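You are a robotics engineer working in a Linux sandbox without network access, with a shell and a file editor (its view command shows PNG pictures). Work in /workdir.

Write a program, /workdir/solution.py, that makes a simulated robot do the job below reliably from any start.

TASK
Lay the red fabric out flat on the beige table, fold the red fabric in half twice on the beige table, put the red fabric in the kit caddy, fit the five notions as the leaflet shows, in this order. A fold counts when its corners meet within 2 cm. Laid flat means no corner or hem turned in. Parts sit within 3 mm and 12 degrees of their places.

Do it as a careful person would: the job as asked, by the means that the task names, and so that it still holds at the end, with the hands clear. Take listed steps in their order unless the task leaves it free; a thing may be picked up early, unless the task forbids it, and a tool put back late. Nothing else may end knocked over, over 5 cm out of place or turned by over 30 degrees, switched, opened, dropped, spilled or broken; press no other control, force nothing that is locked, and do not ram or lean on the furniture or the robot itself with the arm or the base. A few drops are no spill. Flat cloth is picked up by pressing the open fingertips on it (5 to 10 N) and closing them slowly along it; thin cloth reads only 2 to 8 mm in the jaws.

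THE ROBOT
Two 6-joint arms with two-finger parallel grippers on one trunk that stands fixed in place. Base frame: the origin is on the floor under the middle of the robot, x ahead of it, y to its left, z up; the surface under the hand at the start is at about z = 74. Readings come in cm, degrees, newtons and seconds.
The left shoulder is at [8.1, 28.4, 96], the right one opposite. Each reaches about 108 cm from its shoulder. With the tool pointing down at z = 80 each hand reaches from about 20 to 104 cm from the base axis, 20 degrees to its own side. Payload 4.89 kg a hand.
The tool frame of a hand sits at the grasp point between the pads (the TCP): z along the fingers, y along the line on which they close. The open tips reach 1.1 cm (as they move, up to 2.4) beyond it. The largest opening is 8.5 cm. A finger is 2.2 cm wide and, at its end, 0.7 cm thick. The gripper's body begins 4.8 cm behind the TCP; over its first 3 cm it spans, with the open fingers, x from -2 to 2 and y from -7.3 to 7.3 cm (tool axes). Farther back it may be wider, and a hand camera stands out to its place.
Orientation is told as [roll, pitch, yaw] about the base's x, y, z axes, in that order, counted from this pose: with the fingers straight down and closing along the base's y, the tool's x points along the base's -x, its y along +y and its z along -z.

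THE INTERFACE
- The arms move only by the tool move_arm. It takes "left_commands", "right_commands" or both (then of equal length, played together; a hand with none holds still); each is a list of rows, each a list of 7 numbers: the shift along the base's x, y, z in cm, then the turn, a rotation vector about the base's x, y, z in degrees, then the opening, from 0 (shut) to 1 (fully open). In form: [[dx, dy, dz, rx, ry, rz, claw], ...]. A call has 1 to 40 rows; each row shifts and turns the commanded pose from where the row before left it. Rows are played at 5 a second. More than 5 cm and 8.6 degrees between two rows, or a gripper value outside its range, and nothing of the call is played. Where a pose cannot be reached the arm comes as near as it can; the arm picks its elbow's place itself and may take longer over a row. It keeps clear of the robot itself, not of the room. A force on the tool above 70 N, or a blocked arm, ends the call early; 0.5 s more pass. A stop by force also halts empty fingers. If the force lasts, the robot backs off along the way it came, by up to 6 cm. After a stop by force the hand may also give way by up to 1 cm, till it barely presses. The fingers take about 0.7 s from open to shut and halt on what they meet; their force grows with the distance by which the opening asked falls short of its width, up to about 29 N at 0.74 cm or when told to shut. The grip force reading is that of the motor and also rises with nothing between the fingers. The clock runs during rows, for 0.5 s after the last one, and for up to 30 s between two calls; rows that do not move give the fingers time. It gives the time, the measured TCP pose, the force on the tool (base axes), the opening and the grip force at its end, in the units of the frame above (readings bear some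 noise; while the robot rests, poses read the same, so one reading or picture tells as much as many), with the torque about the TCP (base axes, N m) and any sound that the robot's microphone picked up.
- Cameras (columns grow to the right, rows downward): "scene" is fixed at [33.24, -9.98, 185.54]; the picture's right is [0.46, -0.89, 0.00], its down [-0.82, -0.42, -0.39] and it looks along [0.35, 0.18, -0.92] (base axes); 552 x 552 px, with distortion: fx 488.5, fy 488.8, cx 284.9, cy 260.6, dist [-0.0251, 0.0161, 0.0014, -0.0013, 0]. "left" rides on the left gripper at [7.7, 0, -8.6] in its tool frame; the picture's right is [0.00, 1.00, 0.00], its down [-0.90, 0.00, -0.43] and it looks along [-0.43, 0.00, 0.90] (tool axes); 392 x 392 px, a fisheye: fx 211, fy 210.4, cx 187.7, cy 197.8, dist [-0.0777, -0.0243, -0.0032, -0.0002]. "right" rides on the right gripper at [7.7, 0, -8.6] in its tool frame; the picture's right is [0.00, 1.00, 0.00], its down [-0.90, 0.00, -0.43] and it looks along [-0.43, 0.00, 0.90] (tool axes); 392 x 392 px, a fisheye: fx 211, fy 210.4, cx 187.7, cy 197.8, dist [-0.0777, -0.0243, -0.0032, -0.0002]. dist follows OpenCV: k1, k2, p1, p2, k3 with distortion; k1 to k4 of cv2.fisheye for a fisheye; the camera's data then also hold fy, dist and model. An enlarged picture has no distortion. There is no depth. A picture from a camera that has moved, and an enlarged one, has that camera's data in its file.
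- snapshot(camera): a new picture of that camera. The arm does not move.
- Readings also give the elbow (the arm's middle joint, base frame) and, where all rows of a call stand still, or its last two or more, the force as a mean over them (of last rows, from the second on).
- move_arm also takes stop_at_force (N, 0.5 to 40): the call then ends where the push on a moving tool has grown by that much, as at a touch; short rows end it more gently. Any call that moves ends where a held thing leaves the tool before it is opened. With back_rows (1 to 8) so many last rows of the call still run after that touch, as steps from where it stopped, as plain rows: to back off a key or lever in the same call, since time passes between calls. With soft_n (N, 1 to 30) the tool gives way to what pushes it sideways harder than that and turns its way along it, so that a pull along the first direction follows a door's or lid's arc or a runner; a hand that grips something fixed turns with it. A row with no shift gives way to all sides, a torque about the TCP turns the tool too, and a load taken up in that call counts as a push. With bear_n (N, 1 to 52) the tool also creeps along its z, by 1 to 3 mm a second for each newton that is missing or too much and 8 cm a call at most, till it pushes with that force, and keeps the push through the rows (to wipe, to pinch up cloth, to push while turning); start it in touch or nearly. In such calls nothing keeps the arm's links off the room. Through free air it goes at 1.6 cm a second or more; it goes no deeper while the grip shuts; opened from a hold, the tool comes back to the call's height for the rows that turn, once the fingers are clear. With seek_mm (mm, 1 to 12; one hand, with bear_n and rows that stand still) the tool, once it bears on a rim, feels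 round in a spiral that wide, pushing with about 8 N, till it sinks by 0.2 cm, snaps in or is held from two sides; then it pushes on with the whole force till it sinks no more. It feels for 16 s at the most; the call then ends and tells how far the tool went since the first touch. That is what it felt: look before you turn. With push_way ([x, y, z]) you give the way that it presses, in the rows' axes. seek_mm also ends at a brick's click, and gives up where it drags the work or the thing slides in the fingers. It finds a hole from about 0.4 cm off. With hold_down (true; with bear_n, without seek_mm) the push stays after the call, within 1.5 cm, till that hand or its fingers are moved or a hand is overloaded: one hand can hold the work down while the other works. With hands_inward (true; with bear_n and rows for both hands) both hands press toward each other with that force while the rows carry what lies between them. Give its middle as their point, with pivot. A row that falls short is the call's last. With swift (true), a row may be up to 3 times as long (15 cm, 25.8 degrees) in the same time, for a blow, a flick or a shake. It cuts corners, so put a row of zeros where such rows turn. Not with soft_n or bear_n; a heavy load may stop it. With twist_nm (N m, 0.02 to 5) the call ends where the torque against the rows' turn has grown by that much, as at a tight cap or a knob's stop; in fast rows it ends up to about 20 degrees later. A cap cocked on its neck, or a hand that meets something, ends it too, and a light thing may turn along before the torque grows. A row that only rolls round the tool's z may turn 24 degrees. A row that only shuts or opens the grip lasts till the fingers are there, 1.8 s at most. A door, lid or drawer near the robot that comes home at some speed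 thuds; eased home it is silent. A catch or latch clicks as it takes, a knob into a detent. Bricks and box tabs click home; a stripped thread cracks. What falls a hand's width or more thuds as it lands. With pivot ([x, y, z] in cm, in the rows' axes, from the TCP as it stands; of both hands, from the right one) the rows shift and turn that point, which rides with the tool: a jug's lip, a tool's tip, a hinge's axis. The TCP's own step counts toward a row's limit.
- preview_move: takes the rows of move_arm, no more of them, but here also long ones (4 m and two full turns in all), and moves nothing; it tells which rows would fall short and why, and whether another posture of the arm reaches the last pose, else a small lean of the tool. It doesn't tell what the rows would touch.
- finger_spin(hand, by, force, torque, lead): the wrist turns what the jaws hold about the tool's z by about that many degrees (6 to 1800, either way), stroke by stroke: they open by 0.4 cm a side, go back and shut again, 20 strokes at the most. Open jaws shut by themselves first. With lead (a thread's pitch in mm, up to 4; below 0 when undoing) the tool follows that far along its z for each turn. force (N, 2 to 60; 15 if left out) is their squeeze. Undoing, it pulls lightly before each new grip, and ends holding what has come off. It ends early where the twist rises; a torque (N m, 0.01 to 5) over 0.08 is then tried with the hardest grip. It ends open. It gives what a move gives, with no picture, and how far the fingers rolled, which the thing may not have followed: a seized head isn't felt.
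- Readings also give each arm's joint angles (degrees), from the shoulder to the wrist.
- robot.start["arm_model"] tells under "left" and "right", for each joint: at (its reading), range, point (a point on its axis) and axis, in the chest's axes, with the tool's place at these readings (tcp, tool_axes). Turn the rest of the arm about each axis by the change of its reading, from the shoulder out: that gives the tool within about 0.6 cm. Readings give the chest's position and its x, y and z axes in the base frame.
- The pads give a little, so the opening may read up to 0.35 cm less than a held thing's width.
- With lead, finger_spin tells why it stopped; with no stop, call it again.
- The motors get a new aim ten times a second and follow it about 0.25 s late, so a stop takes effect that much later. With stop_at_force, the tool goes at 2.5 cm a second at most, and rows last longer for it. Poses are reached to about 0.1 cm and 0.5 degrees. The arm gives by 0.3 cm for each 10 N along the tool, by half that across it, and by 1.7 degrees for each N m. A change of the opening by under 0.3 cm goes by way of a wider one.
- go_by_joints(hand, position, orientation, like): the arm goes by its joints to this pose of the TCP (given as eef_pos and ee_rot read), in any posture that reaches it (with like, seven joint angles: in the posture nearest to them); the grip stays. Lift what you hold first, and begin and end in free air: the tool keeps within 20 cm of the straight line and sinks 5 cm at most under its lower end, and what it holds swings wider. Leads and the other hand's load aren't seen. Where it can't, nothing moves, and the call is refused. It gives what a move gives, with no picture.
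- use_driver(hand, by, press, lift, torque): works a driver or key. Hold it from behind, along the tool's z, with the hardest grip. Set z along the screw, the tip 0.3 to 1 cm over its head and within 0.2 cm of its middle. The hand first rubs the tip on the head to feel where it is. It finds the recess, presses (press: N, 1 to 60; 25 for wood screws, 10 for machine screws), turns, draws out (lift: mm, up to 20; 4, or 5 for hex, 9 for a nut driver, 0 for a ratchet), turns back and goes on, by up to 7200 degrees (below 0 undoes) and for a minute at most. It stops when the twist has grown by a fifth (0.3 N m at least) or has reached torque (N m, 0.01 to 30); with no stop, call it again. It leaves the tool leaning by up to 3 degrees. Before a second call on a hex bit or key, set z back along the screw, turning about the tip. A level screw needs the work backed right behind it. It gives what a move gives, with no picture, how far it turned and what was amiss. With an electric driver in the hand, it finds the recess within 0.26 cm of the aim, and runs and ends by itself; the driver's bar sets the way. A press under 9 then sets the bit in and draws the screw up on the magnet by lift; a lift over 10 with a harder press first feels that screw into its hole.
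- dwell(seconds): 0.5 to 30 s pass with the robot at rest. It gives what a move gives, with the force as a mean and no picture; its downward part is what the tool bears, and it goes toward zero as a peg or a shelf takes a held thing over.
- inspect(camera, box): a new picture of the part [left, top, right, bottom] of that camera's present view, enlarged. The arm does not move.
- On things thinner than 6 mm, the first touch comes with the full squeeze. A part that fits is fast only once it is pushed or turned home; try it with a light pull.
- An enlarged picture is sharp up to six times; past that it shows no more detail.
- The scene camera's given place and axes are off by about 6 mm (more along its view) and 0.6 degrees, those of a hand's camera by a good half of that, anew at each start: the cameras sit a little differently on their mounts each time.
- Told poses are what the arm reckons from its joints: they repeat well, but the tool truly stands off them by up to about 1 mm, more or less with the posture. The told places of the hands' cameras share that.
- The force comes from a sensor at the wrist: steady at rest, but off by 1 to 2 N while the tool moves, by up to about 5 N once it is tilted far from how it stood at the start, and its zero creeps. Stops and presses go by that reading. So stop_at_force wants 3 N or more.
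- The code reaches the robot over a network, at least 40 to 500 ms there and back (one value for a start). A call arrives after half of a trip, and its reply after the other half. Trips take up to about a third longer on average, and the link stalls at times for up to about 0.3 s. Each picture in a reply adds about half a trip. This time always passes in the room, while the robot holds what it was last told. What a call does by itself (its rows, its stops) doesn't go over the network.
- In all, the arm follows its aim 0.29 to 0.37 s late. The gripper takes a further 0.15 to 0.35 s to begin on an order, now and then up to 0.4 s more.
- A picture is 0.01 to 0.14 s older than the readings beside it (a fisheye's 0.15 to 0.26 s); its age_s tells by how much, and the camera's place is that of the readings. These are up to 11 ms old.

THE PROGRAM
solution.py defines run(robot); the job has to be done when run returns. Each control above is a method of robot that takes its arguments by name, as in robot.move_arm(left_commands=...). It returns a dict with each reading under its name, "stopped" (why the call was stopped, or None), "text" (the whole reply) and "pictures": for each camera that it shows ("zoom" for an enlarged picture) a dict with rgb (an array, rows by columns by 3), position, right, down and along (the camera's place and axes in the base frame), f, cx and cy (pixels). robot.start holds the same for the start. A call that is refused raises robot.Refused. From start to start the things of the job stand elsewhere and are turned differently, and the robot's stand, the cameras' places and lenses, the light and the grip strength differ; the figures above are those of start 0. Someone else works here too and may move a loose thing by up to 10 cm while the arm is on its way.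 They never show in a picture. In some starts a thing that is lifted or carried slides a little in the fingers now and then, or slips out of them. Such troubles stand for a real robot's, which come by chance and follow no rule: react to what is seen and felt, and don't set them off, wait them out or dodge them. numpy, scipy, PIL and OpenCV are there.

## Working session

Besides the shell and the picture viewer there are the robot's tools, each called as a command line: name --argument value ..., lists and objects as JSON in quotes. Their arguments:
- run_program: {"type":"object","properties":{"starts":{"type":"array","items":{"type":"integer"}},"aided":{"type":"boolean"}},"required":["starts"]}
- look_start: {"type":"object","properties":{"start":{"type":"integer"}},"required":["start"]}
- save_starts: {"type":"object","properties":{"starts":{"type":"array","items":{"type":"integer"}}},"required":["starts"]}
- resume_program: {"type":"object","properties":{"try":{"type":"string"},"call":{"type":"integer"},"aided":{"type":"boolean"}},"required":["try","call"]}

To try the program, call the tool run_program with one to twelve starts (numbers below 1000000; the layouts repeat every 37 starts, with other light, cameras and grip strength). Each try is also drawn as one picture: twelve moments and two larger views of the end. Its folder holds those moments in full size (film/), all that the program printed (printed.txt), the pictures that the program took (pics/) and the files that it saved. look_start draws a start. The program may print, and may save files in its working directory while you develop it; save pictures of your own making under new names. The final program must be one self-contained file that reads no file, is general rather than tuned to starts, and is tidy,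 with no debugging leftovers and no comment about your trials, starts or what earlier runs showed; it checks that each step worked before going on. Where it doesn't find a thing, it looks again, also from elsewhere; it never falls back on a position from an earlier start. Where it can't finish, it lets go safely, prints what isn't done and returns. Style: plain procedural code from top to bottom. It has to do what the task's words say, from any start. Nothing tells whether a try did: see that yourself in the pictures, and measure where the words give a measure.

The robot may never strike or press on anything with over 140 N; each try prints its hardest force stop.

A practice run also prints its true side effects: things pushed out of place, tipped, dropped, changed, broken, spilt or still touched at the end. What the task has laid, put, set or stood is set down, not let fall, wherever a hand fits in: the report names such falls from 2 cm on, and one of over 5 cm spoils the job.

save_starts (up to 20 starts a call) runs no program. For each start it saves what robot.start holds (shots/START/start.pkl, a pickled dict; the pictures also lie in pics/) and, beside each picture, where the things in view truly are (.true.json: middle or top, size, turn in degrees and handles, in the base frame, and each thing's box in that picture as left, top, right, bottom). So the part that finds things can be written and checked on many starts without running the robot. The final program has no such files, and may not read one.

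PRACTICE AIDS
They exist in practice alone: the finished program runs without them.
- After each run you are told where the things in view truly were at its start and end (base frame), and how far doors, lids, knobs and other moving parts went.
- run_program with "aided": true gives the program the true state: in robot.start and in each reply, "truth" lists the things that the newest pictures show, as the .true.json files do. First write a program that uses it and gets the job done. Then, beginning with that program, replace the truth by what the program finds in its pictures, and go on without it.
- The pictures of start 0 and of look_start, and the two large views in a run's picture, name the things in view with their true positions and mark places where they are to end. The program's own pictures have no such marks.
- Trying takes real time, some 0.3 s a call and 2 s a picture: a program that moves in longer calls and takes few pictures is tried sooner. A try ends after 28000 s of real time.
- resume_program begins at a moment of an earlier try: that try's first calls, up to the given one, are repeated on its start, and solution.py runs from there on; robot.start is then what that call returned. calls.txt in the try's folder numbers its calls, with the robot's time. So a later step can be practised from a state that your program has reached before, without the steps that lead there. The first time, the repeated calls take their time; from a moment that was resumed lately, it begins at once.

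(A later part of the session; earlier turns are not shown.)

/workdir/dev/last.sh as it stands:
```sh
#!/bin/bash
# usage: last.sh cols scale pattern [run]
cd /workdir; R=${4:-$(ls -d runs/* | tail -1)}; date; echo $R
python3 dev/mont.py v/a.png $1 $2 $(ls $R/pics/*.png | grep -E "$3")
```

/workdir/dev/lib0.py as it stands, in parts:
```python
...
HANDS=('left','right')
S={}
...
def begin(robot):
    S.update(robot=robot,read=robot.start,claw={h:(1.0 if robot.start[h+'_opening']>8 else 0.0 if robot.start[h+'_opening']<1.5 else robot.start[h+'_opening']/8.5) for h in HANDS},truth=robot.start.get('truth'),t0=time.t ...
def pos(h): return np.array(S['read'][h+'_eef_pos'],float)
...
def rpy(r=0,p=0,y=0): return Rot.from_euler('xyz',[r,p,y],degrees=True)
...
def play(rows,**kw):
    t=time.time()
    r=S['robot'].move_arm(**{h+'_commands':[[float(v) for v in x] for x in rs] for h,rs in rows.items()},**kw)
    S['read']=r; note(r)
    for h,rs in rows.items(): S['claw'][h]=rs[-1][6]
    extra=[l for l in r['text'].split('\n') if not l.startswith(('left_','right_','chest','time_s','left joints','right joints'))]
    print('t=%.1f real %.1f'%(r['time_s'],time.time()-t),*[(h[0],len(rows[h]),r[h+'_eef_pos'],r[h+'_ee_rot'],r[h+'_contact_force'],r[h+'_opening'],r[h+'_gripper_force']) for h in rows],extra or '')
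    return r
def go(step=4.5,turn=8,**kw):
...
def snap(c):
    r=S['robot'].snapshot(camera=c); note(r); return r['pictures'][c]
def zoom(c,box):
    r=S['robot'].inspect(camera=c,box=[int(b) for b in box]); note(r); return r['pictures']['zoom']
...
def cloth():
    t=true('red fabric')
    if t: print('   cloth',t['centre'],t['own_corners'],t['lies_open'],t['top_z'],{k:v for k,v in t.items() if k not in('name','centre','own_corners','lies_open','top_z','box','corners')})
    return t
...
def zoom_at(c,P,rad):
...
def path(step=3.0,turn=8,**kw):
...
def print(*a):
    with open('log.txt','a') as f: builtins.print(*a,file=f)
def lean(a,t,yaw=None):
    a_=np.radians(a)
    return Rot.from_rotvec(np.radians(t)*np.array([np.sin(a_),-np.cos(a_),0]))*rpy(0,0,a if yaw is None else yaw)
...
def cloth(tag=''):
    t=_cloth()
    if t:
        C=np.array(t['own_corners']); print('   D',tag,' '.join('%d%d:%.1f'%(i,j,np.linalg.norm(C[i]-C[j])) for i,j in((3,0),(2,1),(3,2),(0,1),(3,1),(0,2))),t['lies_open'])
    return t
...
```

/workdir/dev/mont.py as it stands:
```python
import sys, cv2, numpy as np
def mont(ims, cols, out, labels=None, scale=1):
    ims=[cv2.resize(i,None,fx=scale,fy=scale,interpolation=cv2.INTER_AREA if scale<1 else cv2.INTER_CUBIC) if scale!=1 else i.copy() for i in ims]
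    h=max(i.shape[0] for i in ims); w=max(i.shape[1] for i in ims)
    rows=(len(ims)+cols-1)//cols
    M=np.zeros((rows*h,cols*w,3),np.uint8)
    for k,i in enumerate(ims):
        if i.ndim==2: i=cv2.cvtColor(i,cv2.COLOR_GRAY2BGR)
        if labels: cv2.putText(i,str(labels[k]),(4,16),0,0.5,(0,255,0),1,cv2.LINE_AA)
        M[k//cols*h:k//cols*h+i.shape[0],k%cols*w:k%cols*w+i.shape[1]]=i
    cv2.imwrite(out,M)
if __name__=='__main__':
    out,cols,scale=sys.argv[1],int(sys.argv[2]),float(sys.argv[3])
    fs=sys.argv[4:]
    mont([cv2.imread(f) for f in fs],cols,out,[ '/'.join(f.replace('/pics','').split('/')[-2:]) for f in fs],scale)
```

View /workdir/v/a.png

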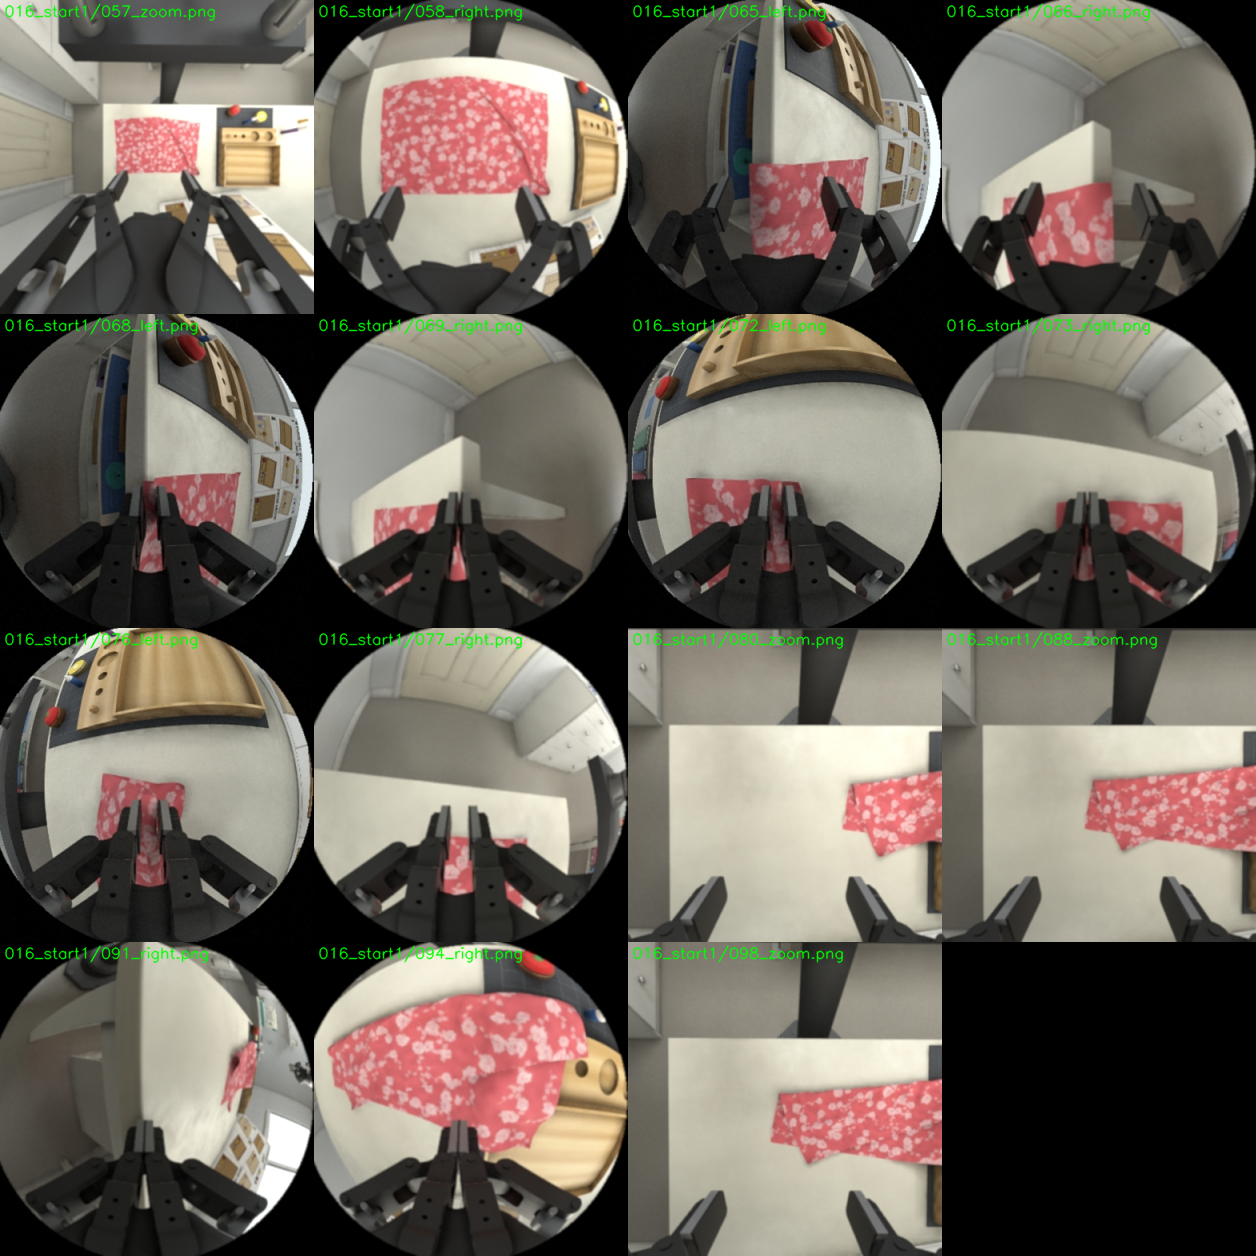

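```bash
cd /workdir && cat >> dev/lib0.py <<'E'
def reach(g): return 2.4-5.715*(1-np.sqrt(1-(g/11.43-0.103)**2))
def hem_pose(p,az,t,phi,s=1,gap=0):
    B=rpy(0,0,az)*lean(0,t,0)
    R=B*Rot.from_rotvec([np.radians(phi),0,0])*rpy(0,0,90*s)
    return np.array(p,float)-reach(gap)*R.apply([0,0,-1])+B.apply([gap/2,0,1.1*abs(np.sin(np.radians(phi)))]),R,gap/8.5
def scoop(G,gap=6):
    """G: hand -> (edge point, az, t, phi, s)"""
    def at(h,u,z,g):
        p,az,t,phi,s=G[h]
        return hem_pose([*(np.array(p[:2])+u*np.array([np.cos(np.radians(az)),np.sin(np.radians(az))])),74+z],az,t,phi,s,g)
    path(step=4,**{h:[pos(h)+[0,0,3],at(h,-4.5,3,gap)] for h in G})
    path(step=1.5,**{h:[at(h,-4.0,-2.6,gap),at(h,-0.8,-2.8,gap),at(h,-0.8,-2.8,gap),at(h,-0.8,-1.5,gap),at(h,-0.8,-0.5,gap),at(h,-0.5,0.7,gap)] for h in G})
    for h in G: snap(h)
    gs=[*np.linspace(gap,0,9),0,0]
    play({h:[[*(at(h,0,0,gs[k])[0]-at(h,0,0,gs[max(k-1,0)])[0]),0,0,0,gs[k+1]/8.5] for k in range(10)] for h in G})
    for h in G: snap(h)
E
cat > dev/e.py <<'E'
def run(robot):
    begin(robot); S['claw']['right']=1; S['claw']['left']=0.6
    x0=39.5; y0=-39
    def over(tag):
        path(step=4.5,left=[[*pos('left')[:2],max(88,pos('left')[2])],([x0+15,45,100],rpy(0,0,0))],right=[[*pos('right')[:2],max(88,pos('right')[2])],([x0+26,y0+24,102],rpy(0,25,0),1)])
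        zoom('right',[70,50,300,280]); return np.array(cloth(tag)['own_corners'])
    C=np.array([[47.1,-34.0,0],[48.4,11.5,0]])
    a=C[1]+[3.8,-1.8,0]; b=C[0]+[3.8,1.8,0]
    path(step=4.5,left=[([*a[:2],84],rpy(0,0,-90),0),[*a[:2],77]],right=[([*b[:2],84],rpy(0,0,90),0),[*b[:2],77]])
    path(step=0.8,left=[[*a[:2],76.35],[x0+1.2,a[1],76.35]],right=[[*b[:2],76.35],[x0+1.2,b[1],76.35]])
    G={'left':([x0,a[1]-0.5],0,45,25,-1),'right':([x0,b[1]-0.5],0,45,-45,1)}
    scoop(G)
    C=np.array(cloth('pinched')['own_corners'])
    def arc(g,q,H,t1):
        p,az,t0,phi,s=g; p=np.array(p,float); q=np.array(q,float)
        return [hem_pose([*(p+(q-p)*(1-np.cos(t))/2)[:2],74.8+H*np.sin(t)],az,t0+(t1-t0)*t/np.pi,phi,s) for t in np.linspace(0,np.pi,13)[1:]]
    Q={'left':[C[2][0]-2.4,G['left'][0][1]+C[2][1]-C[1][1]],'right':[C[3][0]-2.4,G['right'][0][1]+C[3][1]-C[0][1]]}
    path(step=3,**{h:arc(G[h],Q[h],10.5,-20) for h in HANDS})
    snap('left'); cloth('over')
    play({h:[[0]*6+[0.25]] for h in HANDS})
    path(step=1.5,**{h:[pos(h)+[4,0,0.3],pos(h)+[5,0,8]] for h in HANDS})
    C=over('folded')
    b=C[3]+[-7.2,3.8,0]
    path(step=4.5,right=[([*b[:2],84],rpy(0,0,90),1),[*b[:2],76.2]])
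    go(step=0.3,stop_at_force=4,right=([*b[:2],74.5],))
    path(step=0.8,right=[pos('right')+[0,0,-0.1],[x0+10,y0+1.2,pos('right')[2]-0.1]])
    C=over('slid2')
    G={'right':([C[3][0]-7.2,y0],90,55,0,-1)}
    scoop(G); C=np.array(cloth('pinched')['own_corners'])
    path(step=3,right=arc(G['right'],C[2][:2]+[-7.2,-2.4],16,-30)); snap('right'); cloth('over2')
    play({'right':[[0]*6+[0.25]]})
    path(step=1.5,right=[pos('right')+[0,4,0.5],pos('right')+[0,5,8]])
    C=over('folded2')
    print(time.time()-S['t0'])
E
cat dev/lib0.py dev/e.py > solution.py
```

```text
(no output)
```

resume_program --try "011_start1" --call 42 --aided true

```text
start 1: the program ran to its end; ended at 169 s after 31 calls; force stops 0; side effects: none; picture: runs/017_start1/film.png
truly, at the start (base frame, cm): red fabric middle [60.2, -6.3, 76.2], its own corners [[67.5, -11.2, 74.6], [58.5, 4.8, 74.6], [62.2, -9.7, 78.7], [61.6, -21.8, 74.1]], 20% lying open; beige table top [81.5, 32.0, 74.0], turned 90.0 degrees; kit caddy top [70.3, 35.0, 75.1], turned -90.0 degrees; fabric glue pen middle [53.1, 55.3, 77.6], turned -159.0 degrees; round tape measure middle [45.8, 40.8, 75.4], turned -90.0 degrees; brass thimble middle [47.3, 64.6, 75.1], turned 3.0 degrees; pincushion middle [43.0, 26.6, 76.3], turned -43.0 degrees; chalk liner middle [48.3, 33.8, 77.3], turned 168.0 degrees; kit caddy middle [66.2, 35.0, 76.0], turned -90.0 degrees; black class mat middle [61.0, 35.0, 74.1], turned -90.0 degrees
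truly, at the end (base frame, cm): red fabric middle [56.0, -5.4, 74.5], its own corners [[65.9, 3.9, 74.1], [64.7, 3.9, 74.2], [64.1, 3.8, 74.1], [65.5, 3.0, 74.3]], 27% lying open; beige table top [81.5, 32.0, 74.0], turned 90.0 degrees; kit caddy top [70.3, 35.0, 75.1], turned -90.0 degrees; fabric glue pen middle [53.1, 55.3, 77.6], turned -159.0 degrees; round tape measure middle [45.8, 40.8, 75.4], turned -90.0 degrees; brass thimble middle [47.3, 64.6, 75.1], turned 3.0 degrees; pincushion middle [43.0, 26.6, 76.3], turned -43.0 degrees; chalk liner middle [48.3, 33.8, 77.3], turned 168.0 degrees; black class mat middle [61.0, 35.0, 74.1], turned -90.0 degrees; kit caddy middle [66.2, 35.0, 76.0], turned -90.0 degrees
```

```bash
cd /workdir && cut -c1-330 runs/017_start1/log.txt; bash dev/last.sh 4 0.8 .
```

```text
t=101.0 real 2.5 ('l', 14, [52.22, 9.71, 77.01], [-0.1, 0.3, -89.9], [0.1, 0.3, 0.3], 0.0, 19.5) ('r', 14, [51.01, -32.22, 77.08], [0.0, 0.2, 89.8], [0.2, 0.8, 0.5], 0.0, 15.7) 
t=105.0 real 8.2 ('l', 16, [40.69, 9.76, 76.53], [0.0, 0.2, -89.8], [1.2, 0.4, 2.1], 0.0, 20.2) ('r', 16, [40.84, -32.22, 76.51], [-0.3, 0.2, 89.7], [0.9, 0.8, 5.3], 0.0, 15.7) 
t=108.0 real 3.3 ('l', 9, [35.48, 8.4, 80.52], [47.8, 17.5, -71.7], [0.1, 0.2, -0.3], 5.99, 0.0) ('r', 9, [35.48, -31.41, 80.41], [-54.4, 30.1, 55.0], [3.3, 0.0, 0.1], 6.05, 0.1) 
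t=111.0 real 3.2 ('l', 11, [39.62, 8.39, 78.35], [47.7, 17.4, -72.1], [-0.1, 0.2, -0.3], 5.99, 0.1) ('r', 11, [39.63, -31.36, 78.34], [-54.9, 30.2, 54.7], [2.8, 0.4, -0.5], 6.05, 0.1) 
t=115.1 real 5.3 ('l', 10, [37.15, 8.22, 76.55], [47.9, 17.4, -72.1], [-0.2, 0.4, -0.6], 0.16, 13.8) ('r', 10, [37.26, -31.01, 76.41], [-55.0, 30.2, 54.6], [2.2, -0.9, -0.2], 0.16, 25.0) 
   cloth [51.3, -11.2, 74.1] [[37.4, -33.3, 76.3], [37.3, 10.3, 76.5], [65.9, 11.6, 75.2], [66.1, -33.6, 74.1]] 0.97 76.5 {}
   D pinched 30:28.8 21:28.7 32:45.2 01:43.6 31:52.6 02:53.2 0.97
t=121.3 real 13.2 ('l', 22, [64.44, 9.43, 77.24], [-22.1, 23.5, -99.2], [0.9, 0.7, 0.9], 0.16, 13.8) ('r', 22, [64.56, -31.34, 77.12], [27.3, 41.6, 108.6], [0.5, 0.5, 0.6], 0.16, 24.4) 
   cloth [59.3, -11.1, 74.4] [[64.4, -33.7, 76.8], [64.4, 11.6, 77.0], [65.8, 11.2, 75.4], [65.9, -33.5, 74.1]] 0.46 77.0 {}
   D over 30:3.1 21:2.2 32:44.7 01:45.3 31:45.2 02:44.9 0.46
t=123.2 real 2.8 ('l', 1, [64.42, 9.42, 77.23], [-22.0, 23.4, -99.1], [0.6, 1.3, 0.2], 2.09, 0.0) ('r', 1, [64.56, -31.33, 77.13], [27.3, 41.6, 108.6], [0.2, -0.4, 0.0], 2.16, 0.1) 
t=125.8 real 2.9 ('l', 9, [69.43, 9.45, 85.25], [-21.9, 23.4, -99.1], [0.8, 1.3, -0.2], 2.09, 0.0) ('r', 9, [69.53, -31.35, 85.07], [27.3, 41.6, 108.6], [0.1, 0.0, -0.8], 2.16, 0.0) 
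t=129.6 real 1.8 ('l', 14, [54.48, 44.94, 99.85], [-0.4, 0.0, 0.0], [0.2, 0.1, 0.2], 2.09, 0.0) ('r', 14, [65.55, -14.93, 102.1], [-0.2, 25.1, -0.2], [-2.0, -0.5, 1.0], 8.51, 0.1) 
   cloth [59.6, -11.1, 74.2] [[66.5, -33.8, 74.2], [66.6, 11.6, 74.9], [66.3, 11.3, 74.5], [65.9, -33.5, 74.1]] 0.5 75.5 {}
   D folded 30:0.7 21:0.6 32:44.8 01:45.4 31:45.1 02:45.1 0.5
t=133.7 real 2.0 ('r', 14, [58.75, -29.72, 76.17], [0.2, 0.0, 90.2], [-0.9, -0.3, 0.9], 8.51, 0.1) 
t=135.6 real 2.4 ('r', 6, [58.66, -29.67, 75.29], [0.1, 0.0, 90.1], [0.4, 0.1, 2.3], 8.51, 0.3) ["stopped in row 5 (right hand): the force on the tool changed by as much as was asked; the commanded pose now lies on the row's line, as far along as the tool got"]
t=139.9 real 7.5 ('r', 17, [49.51, -37.84, 75.28], [0.1, -0.1, 90.1], [1.1, 1.8, 3.6], 8.51, 0.6) 
t=143.8 real 4.1 ('l', 15, [54.51, 45.02, 99.95], [-0.2, 0.0, -0.1], [0.2, 0.0, -0.3], 2.09, 0.1) ('r', 15, [65.42, -15.05, 101.95], [-0.4, 24.8, -0.1], [-2.1, -0.1, 0.4], 8.51, 0.1) 
   cloth [53.2, -19.9, 74.2] [[56.7, -42.9, 72.8], [64.1, 1.2, 74.9], [63.7, 1.2, 74.5], [56.1, -42.0, 72.2]] 0.51 75.5 {}
   D slid2 30:1.2 21:0.6 32:43.9 01:44.8 31:44.0 02:44.7 0.51
t=147.5 real 1.5 ('r', 12, [48.97, -43.31, 80.5], [55.5, -0.3, 0.2], [-0.4, 0.9, 1.3], 5.99, 0.0) 
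t=150.6 real 3.4 ('r', 11, [48.85, -39.26, 78.22], [54.9, 0.2, -0.2], [-1.2, -0.4, 0.4], 5.99, 0.1) 
t=154.3 real 5.8 ('r', 10, [48.88, -41.44, 76.12], [55.1, 0.2, -0.1], [-1.1, 1.1, 1.1], 0.2, 24.6) 
   cloth [53.2, -19.9, 74.3] [[56.5, -43.3, 74.7], [64.1, 1.2, 74.9], [63.7, 1.2, 74.5], [55.6, -42.8, 73.5]] 0.51 76.5 {}
   D pinched 30:1.6 21:0.6 32:44.8 01:45.1 31:44.8 02:45.1 0.51
t=160.4 real 15.1 ('r', 24, [56.51, -0.01, 76.91], [-30.3, -0.1, 0.2], [-0.6, -0.3, 4.0], 0.2, 24.9) 
   cloth [55.8, -8.2, 74.6] [[64.4, 1.1, 77.3], [64.5, 0.9, 75.0], [64.1, 0.9, 74.5], [63.9, -0.1, 77.9]] 0.26 77.9 {}
   D over2 30:1.4 21:0.6 32:3.5 01:2.3 31:3.1 02:2.8 0.26
t=162.4 real 3.6 ('r', 1, [56.54, -0.0, 76.87], [-30.3, -0.1, 0.2], [1.1, -0.1, 2.2], 2.16, 0.1) 
t=165.1 real 4.9 ('r', 9, [56.51, 4.92, 84.77], [-30.3, -0.1, 0.2], [0.4, -0.1, -0.8], 2.12, 0.1) 
t=168.3 real 1.5 ('l', 7, [54.48, 44.96, 100.1], [0.3, -0.2, -0.1], [0.1, 0.0, 0.2], 2.09, 0.1) ('r', 7, [65.51, -14.85, 101.96], [0.1, 25.1, 0.1], [-1.6, 0.0, 0.4], 8.48, 0.1) 
   cloth [56.0, -5.4, 74.5] [[65.9, 3.9, 74.1], [64.7, 3.9, 74.2], [64.1, 3.8, 74.1], [65.5, 3.0, 74.3]] 0.27 76.9 {}
   D folded2 30:1.0 21:0.6 32:1.6 01:1.2 31:1.2 02:1.8 0.27
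109.74427676200867
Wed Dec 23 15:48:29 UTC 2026
runs/017_start1
```

View /workdir/v/a.png

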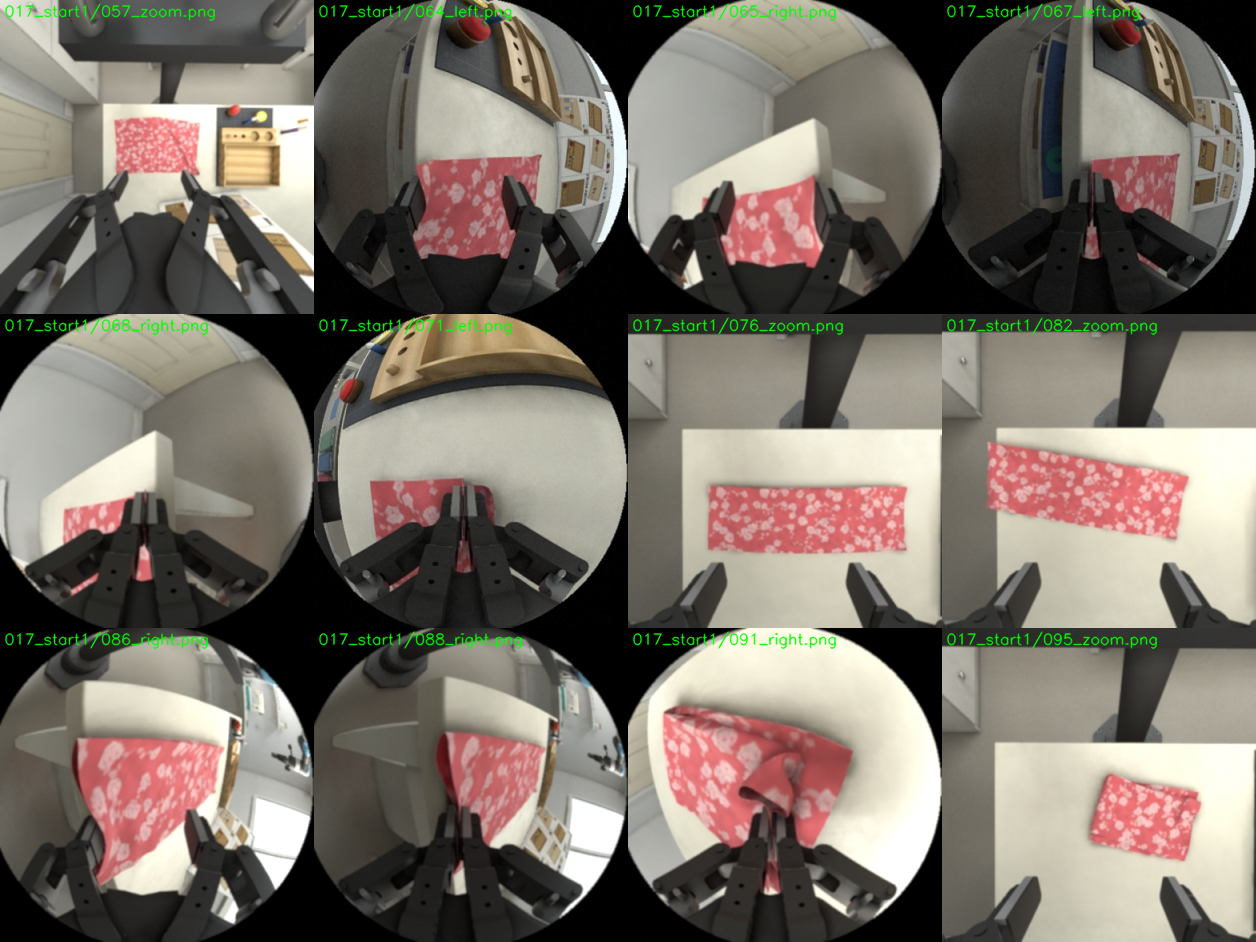

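```bash
cd /workdir && sed -n '72,84p' runs/017_start1/calls.txt | cut -c1-100; cat > dev/e.py <<'E'
def run(robot):
    begin(robot); S['claw']['right']=1; S['claw']['left']=0.25
    x0=39.5; y0=-39
    def over(tag):
        path(step=4.5,left=[[*pos('left')[:2],max(88,pos('left')[2])],([x0+15,45,100],rpy(0,0,0))],right=[[*pos('right')[:2],max(88,pos('right')[2])],([x0+26,y0+24,102],rpy(0,25,0),1)])
        zoom('right',[110,90,290,270]); return np.array(cloth(tag)['own_corners'])
    C=np.array([[66.5, -33.8, 74.2], [66.6, 11.6, 74.9], [66.3, 11.3, 74.5], [65.9, -33.5, 74.1]])
    b=C[3]+[-7.0,3.8,0]
    path(step=4.5,right=[([*b[:2],84],rpy(0,0,90),1),[*b[:2],76.2]])
    path(step=0.8,right=[[*b[:2],75.15],[b[0],y0+1.6,75.15]])
    G={'right':([b[0],y0],90,55,0,-1)}
    scoop(G); C=np.array(cloth('pinched')['own_corners'])
    q=C[2][1]; x=b[0]
    def W(u,z,t): return hem_pose([x+0.4*u/42,y0+u,74+z],90,t,0,-1)
    U=q-y0
    path(step=3,right=[W(2,4,55),W(8,7,55),W(22,9,55),W(U-8,6,55),W(U-4,3.5,55)]); snap('right')
    path(step=2,right=[W(U-2.6,1.4,50)]); snap('right')
    path(step=2,right=[W(U-2.6,1.3,-25)]); snap('right'); cloth('over2')
    play({'right':[[0]*6+[0.25]]})
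    path(step=1.5,right=[pos('right')+[0,4,0.5],pos('right')+[0,5,8]])
    C=over('folded2')
    print(time.time()-S['t0'])
E
cat dev/lib0.py dev/e.py > solution.py
```

```text
72 168.3 s move_arm
73 168.6 s inspect
```

resume_program --try "017_start1" --call 76 --aided true

```text
refused: call: 1 to 73 in that try
```

```bash
cd /workdir && grep -E "cloth|  D|stopped|reach" runs/018_start1/log.txt | cut -c1-330; bash dev/last.sh 4 0.8 .
```

```text
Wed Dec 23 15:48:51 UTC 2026
runs/017_start1grep: runs/018_start1/log.txt: No such file or directory
```

View /workdir/v/a.png

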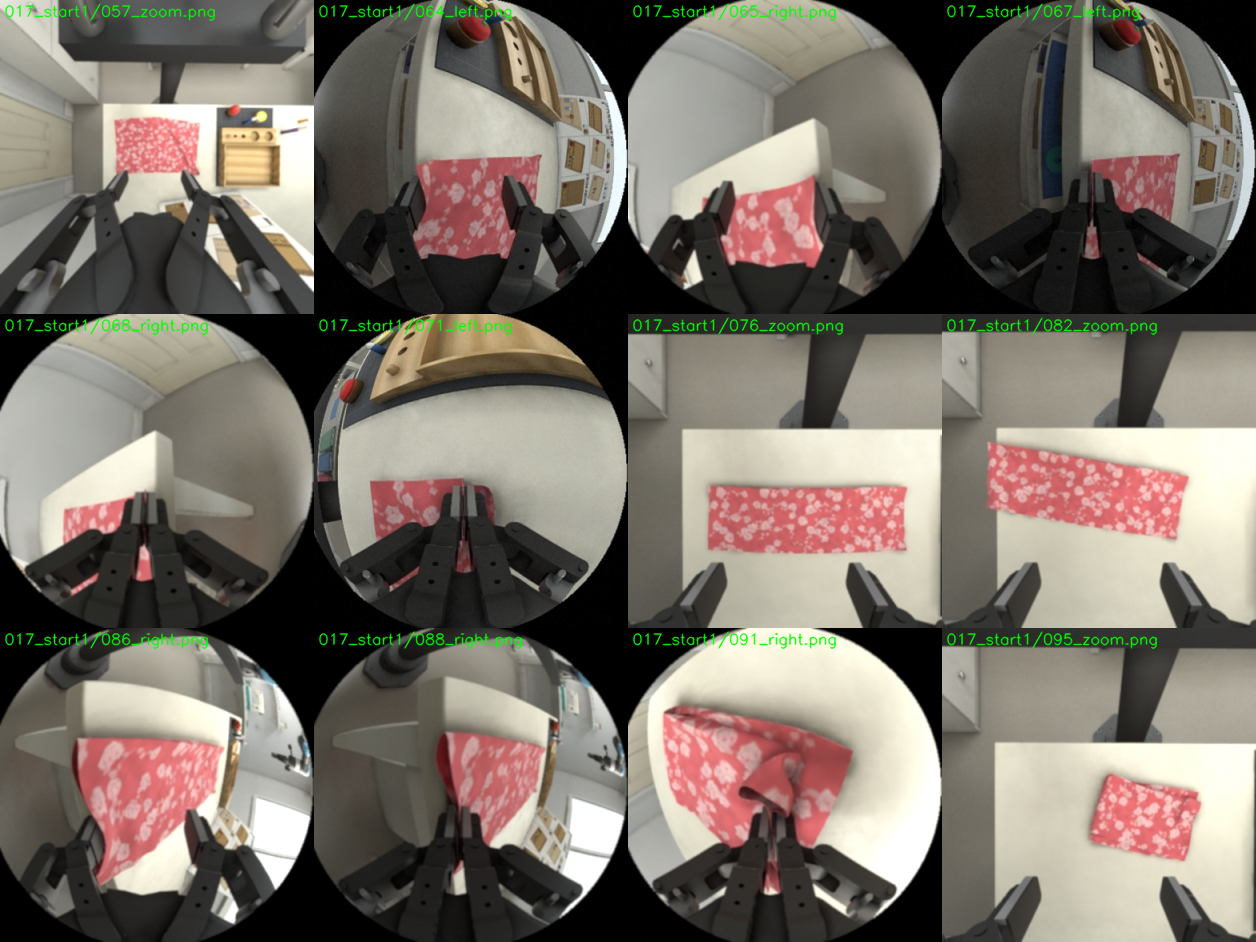

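```bash
cd /workdir && sed -n '54,62p' runs/017_start1/calls.txt | cut -c1-100
```

```text
54 123.2 s move_arm
55 125.8 s move_arm
56 129.6 s move_arm
57 129.8 s inspect
58 133.7 s move_arm
59 135.6 s move_arm
60 139.9 s move_arm
61 143.8 s move_arm
62 144.1 s inspect
```

resume_program --try "017_start1" --call 57 --aided true

```text
start 1: the program ran to its end; ended at 166 s after 17 calls; force stops 0; side effects: none; picture: runs/018_start1/film.png
truly, at the start (base frame, cm): red fabric middle [60.2, -6.3, 76.2], its own corners [[67.5, -11.2, 74.6], [58.5, 4.8, 74.6], [62.2, -9.7, 78.7], [61.6, -21.8, 74.1]], 20% lying open; beige table top [81.5, 32.0, 74.0], turned 90.0 degrees; kit caddy top [70.3, 35.0, 75.1], turned -90.0 degrees; fabric glue pen middle [53.1, 55.3, 77.6], turned -159.0 degrees; round tape measure middle [45.8, 40.8, 75.4], turned -90.0 degrees; brass thimble middle [47.3, 64.6, 75.1], turned 3.0 degrees; pincushion middle [43.0, 26.6, 76.3], turned -43.0 degrees; chalk liner middle [48.3, 33.8, 77.3], turned 168.0 degrees; kit caddy middle [66.2, 35.0, 76.0], turned -90.0 degrees; black class mat middle [61.0, 35.0, 74.1], turned -90.0 degrees
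truly, at the end (base frame, cm): red fabric middle [60.1, -6.6, 74.5], its own corners [[66.9, 4.7, 74.5], [67.8, 4.2, 74.7], [67.4, 4.0, 74.4], [66.6, 3.6, 74.6]], 27% lying open; beige table top [81.5, 32.0, 74.0], turned 90.0 degrees; kit caddy top [70.3, 35.0, 75.1], turned -90.0 degrees; fabric glue pen middle [53.1, 55.3, 77.6], turned -159.0 degrees; round tape measure middle [45.8, 40.8, 75.4], turned -90.0 degrees; brass thimble middle [47.3, 64.6, 75.1], turned 3.0 degrees; pincushion middle [43.0, 26.6, 76.3], turned -43.0 degrees; chalk liner middle [48.3, 33.8, 77.3], turned 168.0 degrees; black class mat middle [61.0, 35.0, 74.1], turned -90.0 degrees; kit caddy middle [66.2, 35.0, 76.0], turned -90.0 degrees
```

```bash
cd /workdir && grep -E "cloth|  D|stopped|reach" runs/018_start1/log.txt | cut -c1-330; bash dev/last.sh 4 0.8 .
```

```text
   cloth [60.0, -18.5, 74.3] [[66.6, -41.4, 74.5], [67.7, 4.0, 74.9], [67.4, 3.9, 74.5], [65.9, -41.1, 73.9]] 0.51 75.8 {}
   D pinched 30:1.0 21:0.5 32:45.0 01:45.4 31:45.1 02:45.3 0.51
   cloth [60.1, -6.7, 74.6] [[66.7, 4.0, 76.1], [67.6, 4.2, 74.9], [67.3, 4.0, 74.5], [66.3, 3.0, 76.3]] 0.26 77.5 {}
   D over2 30:1.1 21:0.5 32:2.3 01:1.5 31:2.3 02:1.7 0.26
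   cloth [60.1, -6.6, 74.5] [[66.9, 4.7, 74.5], [67.8, 4.2, 74.7], [67.4, 4.0, 74.4], [66.6, 3.6, 74.6]] 0.27 77.0 {}
   D folded2 30:1.1 21:0.5 32:0.9 01:1.0 31:1.3 02:0.9 0.27
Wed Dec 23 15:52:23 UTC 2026
runs/018_start1
```

View /workdir/v/a.png

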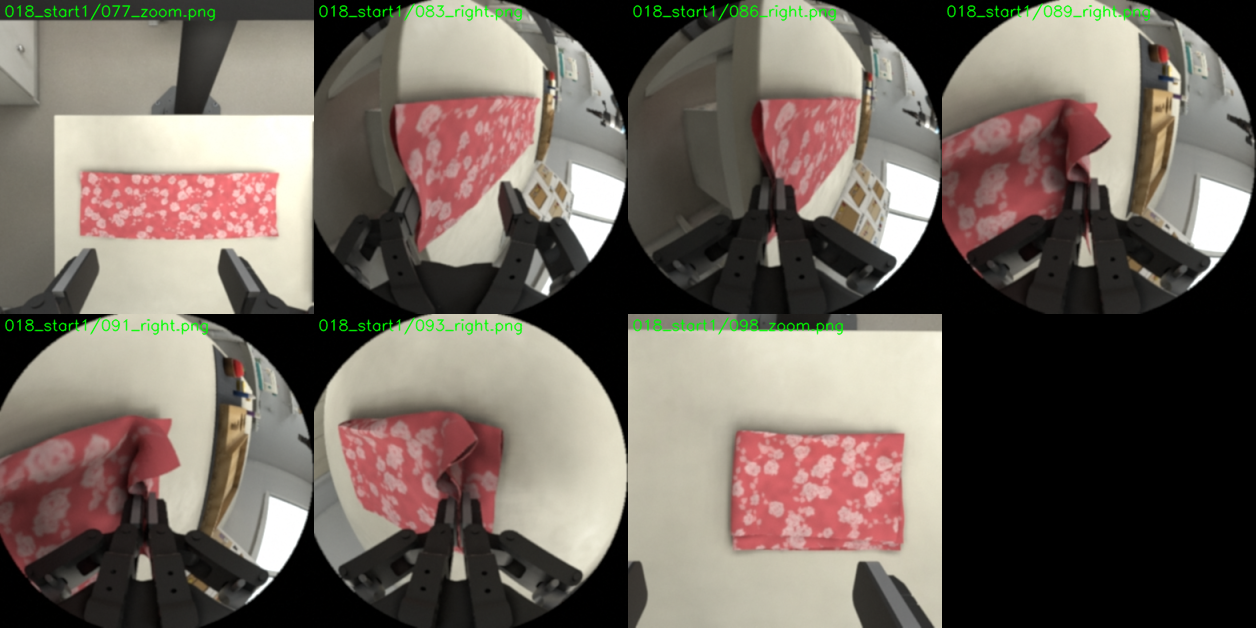

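```bash
cd /workdir && tail -1 runs/018_start1/calls.txt; cat > dev/e.py <<'E'
def run(robot):
    begin(robot); S['claw']['right']=1; S['claw']['left']=0.25
    x0=39.5; y0=-39
    x=60.2; yc=-16.7; pin=yc+3.8; g=5.0
    path(step=4.5,right=[([x0+22,y0-2,98],lean(90,55,90),1)],left=[([x,5,95],rpy(0,0,0),g/8.5)])
    path(step=4.5,left=[[x,pin-g/2,84],[x,pin-g/2,78]])
    go(step=0.3,stop_at_force=4,left=([x,pin-g/2,75.5],))
    snap('left'); snap('right'); cloth('down')
    gs=[*np.linspace(g,0,15),0,0]
    play({'left':[[0,(gs[max(k-1,0)]-gs[k])/2,reach(gs[k])-reach(gs[max(k-1,0)]),0,0,0,gs[k+1]/8.5] for k in range(16)]})
    snap('left'); cloth('pinched')
    path(step=2,left=[[x,pin+1,82],[x,pin+6,92],[x,pin+14,101]])
    snap('left'); snap('right'); cloth('up')
    X=70.3
    path(step=3,left=[[X,44,101]],right=[([x0+5,15,105],lean(40,40,40))])
    path(step=2,left=[[X,46,97.5]]); zoom_at('right',[X,40,85],22); cloth('above')
    path(step=1.5,left=[[X,42,95],[X,37,92]]); zoom_at('right',[X,40,85],22); cloth('touch')
    path(step=1.5,left=[[X,31,86],[X,27.5,78.8]]); snap('left'); cloth('laid')
    play({'left':[[0]*6+[0.3]]})
    path(step=1.5,left=[pos('left')+[0,-2.5,0.5],pos('left')+[0,-2.5,8]])
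    path(step=4.5,left=[([X+8,35,100],rpy(0,25,0),1)])
    zoom_at('left',[66.2,35,76],19); cloth('in')
    for y in (27,35,43):
        path(step=4.5,left=[([66,y,86],rpy(0,25,0),1)])
        zoom_at('left',[56,y,77],9)
    print(time.time()-S['t0'])
E
cat dev/lib0.py dev/e.py > solution.py
```

```text
74 165.2 s inspect
```

resume_program --try "018_start1" --call 74 --aided true

```text
start 1: the program ran to its end; ended at 213 s after 29 calls; force stops 0; side effects: none; picture: runs/019_start1/film.png
truly, at the start (base frame, cm): red fabric middle [60.2, -6.3, 76.2], its own corners [[67.5, -11.2, 74.6], [58.5, 4.8, 74.6], [62.2, -9.7, 78.7], [61.6, -21.8, 74.1]], 20% lying open; beige table top [81.5, 32.0, 74.0], turned 90.0 degrees; kit caddy top [70.3, 35.0, 75.1], turned -90.0 degrees; fabric glue pen middle [53.1, 55.3, 77.6], turned -159.0 degrees; round tape measure middle [45.8, 40.8, 75.4], turned -90.0 degrees; brass thimble middle [47.3, 64.6, 75.1], turned 3.0 degrees; pincushion middle [43.0, 26.6, 76.3], turned -43.0 degrees; chalk liner middle [48.3, 33.8, 77.3], turned 168.0 degrees; kit caddy middle [66.2, 35.0, 76.0], turned -90.0 degrees; black class mat middle [61.0, 35.0, 74.1], turned -90.0 degrees
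truly, at the end (base frame, cm): red fabric middle [70.4, 33.8, 75.7], its own corners [[77.4, 45.3, 75.3], [78.2, 44.9, 75.5], [78.5, 42.8, 75.5], [77.6, 42.9, 75.6]], 25% lying open; beige table top [81.5, 32.0, 74.0], turned 90.0 degrees; kit caddy top [70.4, 35.0, 75.1], turned -90.0 degrees; fabric glue pen middle [53.1, 55.3, 77.6], turned -159.0 degrees; round tape measure middle [45.8, 40.8, 75.4], turned -90.0 degrees; brass thimble middle [47.3, 64.6, 75.1], turned 3.0 degrees; pincushion middle [43.0, 26.6, 76.3], turned -43.0 degrees; chalk liner middle [48.3, 33.8, 77.3], turned 168.0 degrees; kit caddy middle [66.2, 35.0, 76.0], turned -90.0 degrees; black class mat middle [61.0, 35.0, 74.1], turned -90.0 degrees; leaflet middle [97.0, 12.2, 87.3], turned -81.0 degrees
```

```bash
cd /workdir && cat runs/019_start1/log.txt | cut -c1-250; bash dev/last.sh 4 0.8 .
```

```text
t=169.3 real 1.9 ('l', 15, [60.24, 4.96, 94.89], [0.1, 0.1, 0.0], [0.2, 0.4, -0.1], 4.97, 0.2) ('r', 15, [61.43, -41.0, 98.0], [-0.7, -55.3, 90.4], [-1.3, 0.8, 1.0], 8.48, 0.1) 
t=171.8 real 1.1 ('l', 8, [60.24, -15.41, 78.05], [-0.1, 0.1, 0.0], [0.2, 0.4, 0.3], 4.97, 0.1) 
t=174.2 real 4.3 ('l', 9, [60.22, -15.4, 76.47], [0.0, 0.1, 0.0], [-0.6, 0.7, 1.7], 5.0, 0.3) ["stopped in row 8 (left hand): the force on the tool changed by as much as was asked; the commanded pose now lies on the row's line, as far along as the to
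   cloth [60.1, -6.6, 74.4] [[66.9, 4.7, 74.5], [67.8, 4.2, 74.8], [67.4, 4.0, 74.5], [66.6, 3.6, 74.6]] 0.27 77.0 {}
   D down 30:1.1 21:0.5 32:0.9 01:1.1 31:1.4 02:0.9 0.27
t=179.5 real 9.6 ('l', 16, [60.2, -12.91, 76.78], [0.1, 0.1, -0.4], [0.3, -1.0, 2.8], 0.68, 17.0) 
   cloth [60.1, -5.7, 74.5] [[66.7, 5.2, 74.4], [67.7, 4.8, 74.7], [67.2, 4.5, 74.4], [66.6, 3.9, 74.6]] 0.23 77.0 {}
   D pinched 30:1.3 21:0.7 32:0.9 01:1.1 31:1.4 02:0.9 0.23
t=184.0 real 11.1 ('l', 16, [60.19, 1.16, 100.94], [0.1, 0.1, -0.4], [0.5, -0.1, -0.5], 0.65, 15.6) 
   cloth [60.3, 1.8, 91.0] [[67.2, 3.3, 80.4], [67.4, 3.5, 80.0], [66.3, 2.3, 80.0], [66.7, 3.8, 82.2]] 0.06 100.8 {}
   D up 30:1.9 21:1.6 32:2.7 01:0.5 31:2.3 02:1.4 0.06
t=189.7 real 11.6 ('l', 20, [70.4, 43.95, 100.99], [0.2, 0.1, -0.3], [-0.3, 0.3, -0.6], 0.65, 16.3) ('r', 20, [44.41, 14.99, 104.99], [0.1, -39.9, 39.7], [1.5, 0.1, 0.6], 8.48, 0.0) 
t=191.2 real 5.7 ('l', 3, [70.27, 45.93, 97.48], [0.4, 0.0, -0.3], [0.3, -0.2, 0.0], 0.65, 16.0) 
   cloth [70.4, 46.4, 87.5] [[77.3, 47.3, 76.9], [77.7, 47.6, 76.5], [76.4, 46.5, 76.5], [76.9, 47.7, 78.7]] 0.06 97.3 {}
   D above 30:1.9 21:1.7 32:2.6 01:0.6 31:2.3 02:1.3 0.06
t=194.6 real 5.2 ('l', 8, [70.36, 37.05, 91.98], [0.4, 0.0, -0.3], [0.2, 0.1, -0.4], 0.65, 15.7) 
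   cloth [70.5, 39.1, 82.6] [[77.5, 45.3, 75.2], [78.2, 44.6, 75.3], [78.4, 42.3, 75.4], [77.2, 43.8, 75.4]] 0.12 91.8 {}
   D touch 30:1.5 21:2.3 32:1.9 01:1.0 31:1.3 02:3.1 0.12
t=198.7 real 8.9 ('l', 12, [70.28, 27.44, 78.84], [0.4, 0.0, -0.3], [0.0, 0.1, 0.9], 0.65, 15.8) 
   cloth [70.4, 34.3, 75.8] [[77.5, 45.4, 75.2], [78.2, 44.7, 75.4], [78.5, 42.6, 75.5], [77.3, 43.7, 75.5]] 0.23 78.6 {}
   D laid 30:1.7 21:2.1 32:1.6 01:1.0 31:1.3 02:3.0 0.23
t=200.6 real 3.6 ('l', 1, [70.28, 27.45, 78.84], [0.4, 0.0, -0.3], [0.0, -0.1, 0.5], 2.56, 0.0) 
t=202.9 real 4.0 ('l', 7, [70.28, 25.01, 86.78], [0.4, 0.0, -0.3], [0.3, 0.0, -0.5], 2.56, 0.1) 
t=204.8 real 1.0 ('l', 5, [78.24, 34.98, 100.05], [-0.2, 24.6, 0.0], [0.4, 1.1, 0.0], 8.51, 0.1) 
   cloth [70.4, 33.8, 75.7] [[77.4, 45.3, 75.3], [78.2, 44.9, 75.5], [78.5, 42.8, 75.5], [77.6, 42.9, 75.6]] 0.25 78.2 {}
   D in 30:2.4 21:2.1 32:0.9 01:0.9 31:2.1 02:2.7 0.25
t=207.7 real 1.1 ('l', 5, [66.03, 26.99, 85.98], [-0.1, 25.4, 0.1], [0.5, 1.5, 0.3], 8.51, 0.1) 
t=210.5 real 1.0 ('l', 2, [65.98, 35.03, 86.0], [0.0, 25.2, -0.2], [0.3, 1.3, -0.7], 8.51, 0.0) 
t=212.2 real 0.7 ('l', 2, [66.09, 42.93, 86.01], [-0.4, 24.8, 0.1], [1.0, 0.9, -0.1], 8.51, 0.1) 
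89.97035956382751
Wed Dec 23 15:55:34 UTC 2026
runs/019_start1
```

View /workdir/v/a.png

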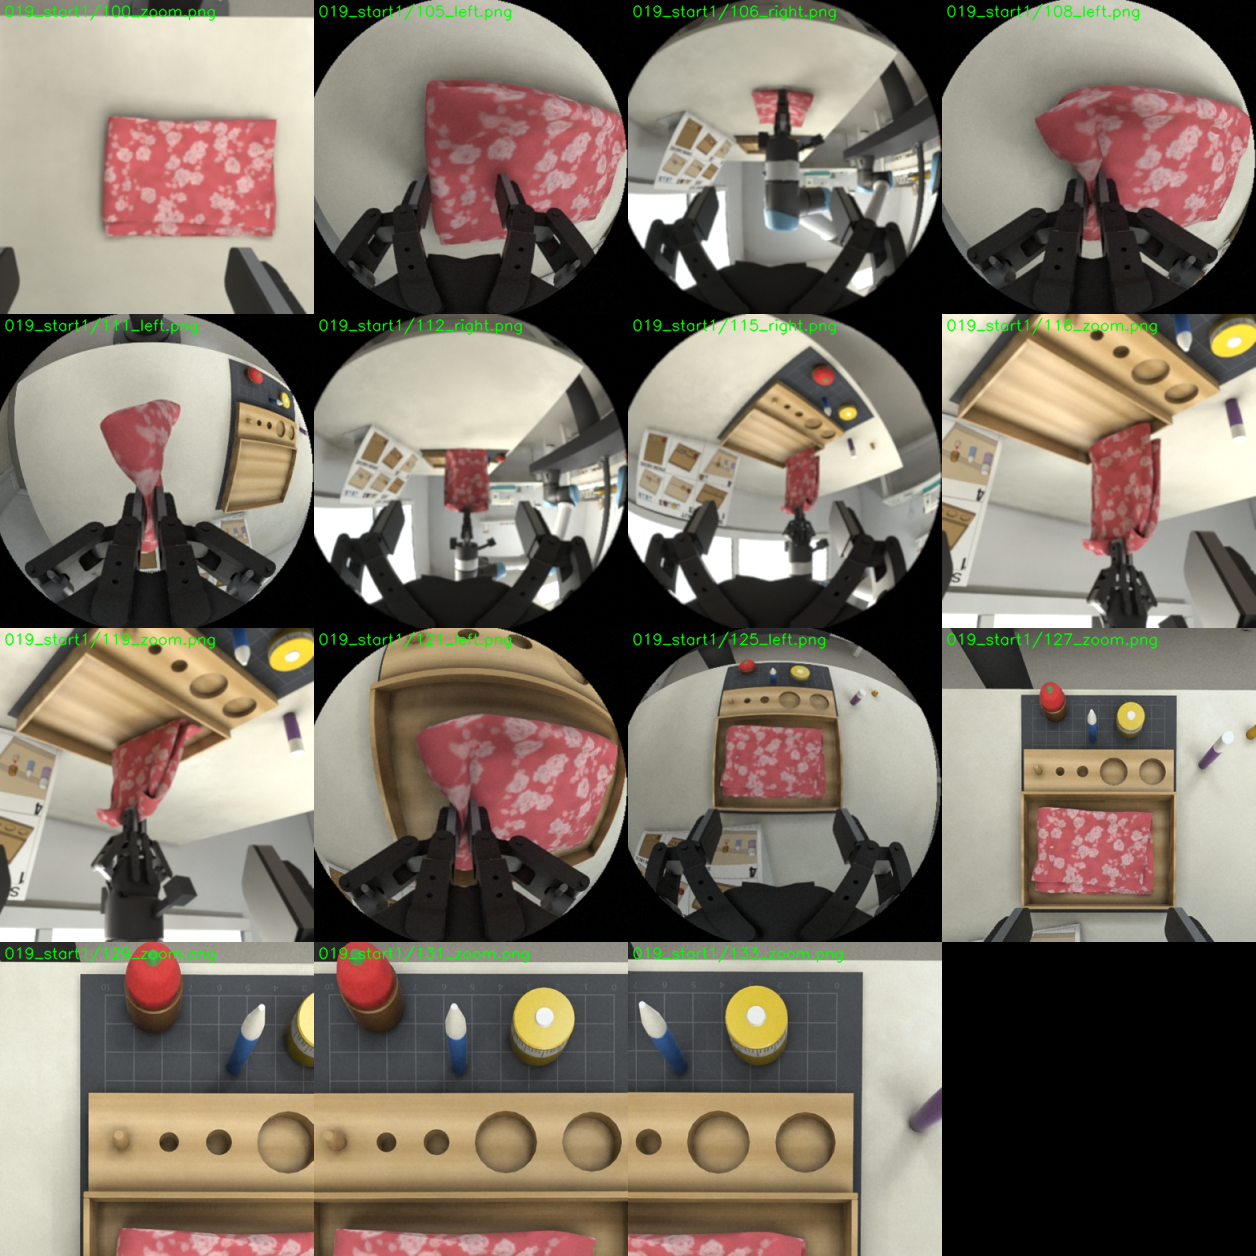

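```bash
cd /workdir && cat > dev/e.py <<'E'
def run(robot):
    begin(robot); S['claw']['right']=1; S['claw']['left']=0.25
    x0=39.5; y0=-39
    x=60.8; yc=4.2; pin=yc-3.6; g=5.0
    path(step=4.5,right=[([x0+5,-15,100],lean(50,45,50),1)],left=[([x,5,95],rpy(0,0,0),g/8.5)])
    path(step=4.5,left=[[x,pin+g/2,84],[x,pin+g/2,78]])
    go(step=0.3,stop_at_force=5,left=([x,pin+g/2,75.5],))
    gs=[*np.linspace(g,0,15),0,0]
    play({'left':[[0,-(gs[max(k-1,0)]-gs[k])/2,reach(gs[k])-reach(gs[max(k-1,0)]),0,0,0,gs[k+1]/8.5] for k in range(16)]})
    snap('left'); cloth('pinched')
    path(step=2,left=[[x,pin-1,82],[x,pin-6,92],[x,pin-14,101]])
    snap('left'); zoom_at('right',[x,pin-14,92],18); cloth('up')
    X=70.9
    path(step=3,left=[[X,24,101]],right=[([x0+5,15,105],lean(40,40,40))])
    path(step=2,left=[[X,23,97.5]]); zoom_at('right',[X,30,85],22); cloth('above')
    path(step=1.5,left=[[X,27,95],[X,32,92]]); zoom_at('right',[X,30,85],22); cloth('touch')
    path(step=1.5,left=[[X,38,86],[X,42.5,78.4]]); snap('left'); cloth('laid')
    play({'left':[[0]*6+[0.3]]})
    path(step=1.5,left=[pos('left')+[0,2.5,0.5],pos('left')+[0,2.5,8]])
    path(step=4.5,left=[([X+8,35,100],rpy(0,25,0),1)])
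    zoom_at('left',[66.2,35,76],19); cloth('in')
    print(time.time()-S['t0'])
E
cat dev/lib0.py dev/e.py > solution.py
```

```text
(no output)
```

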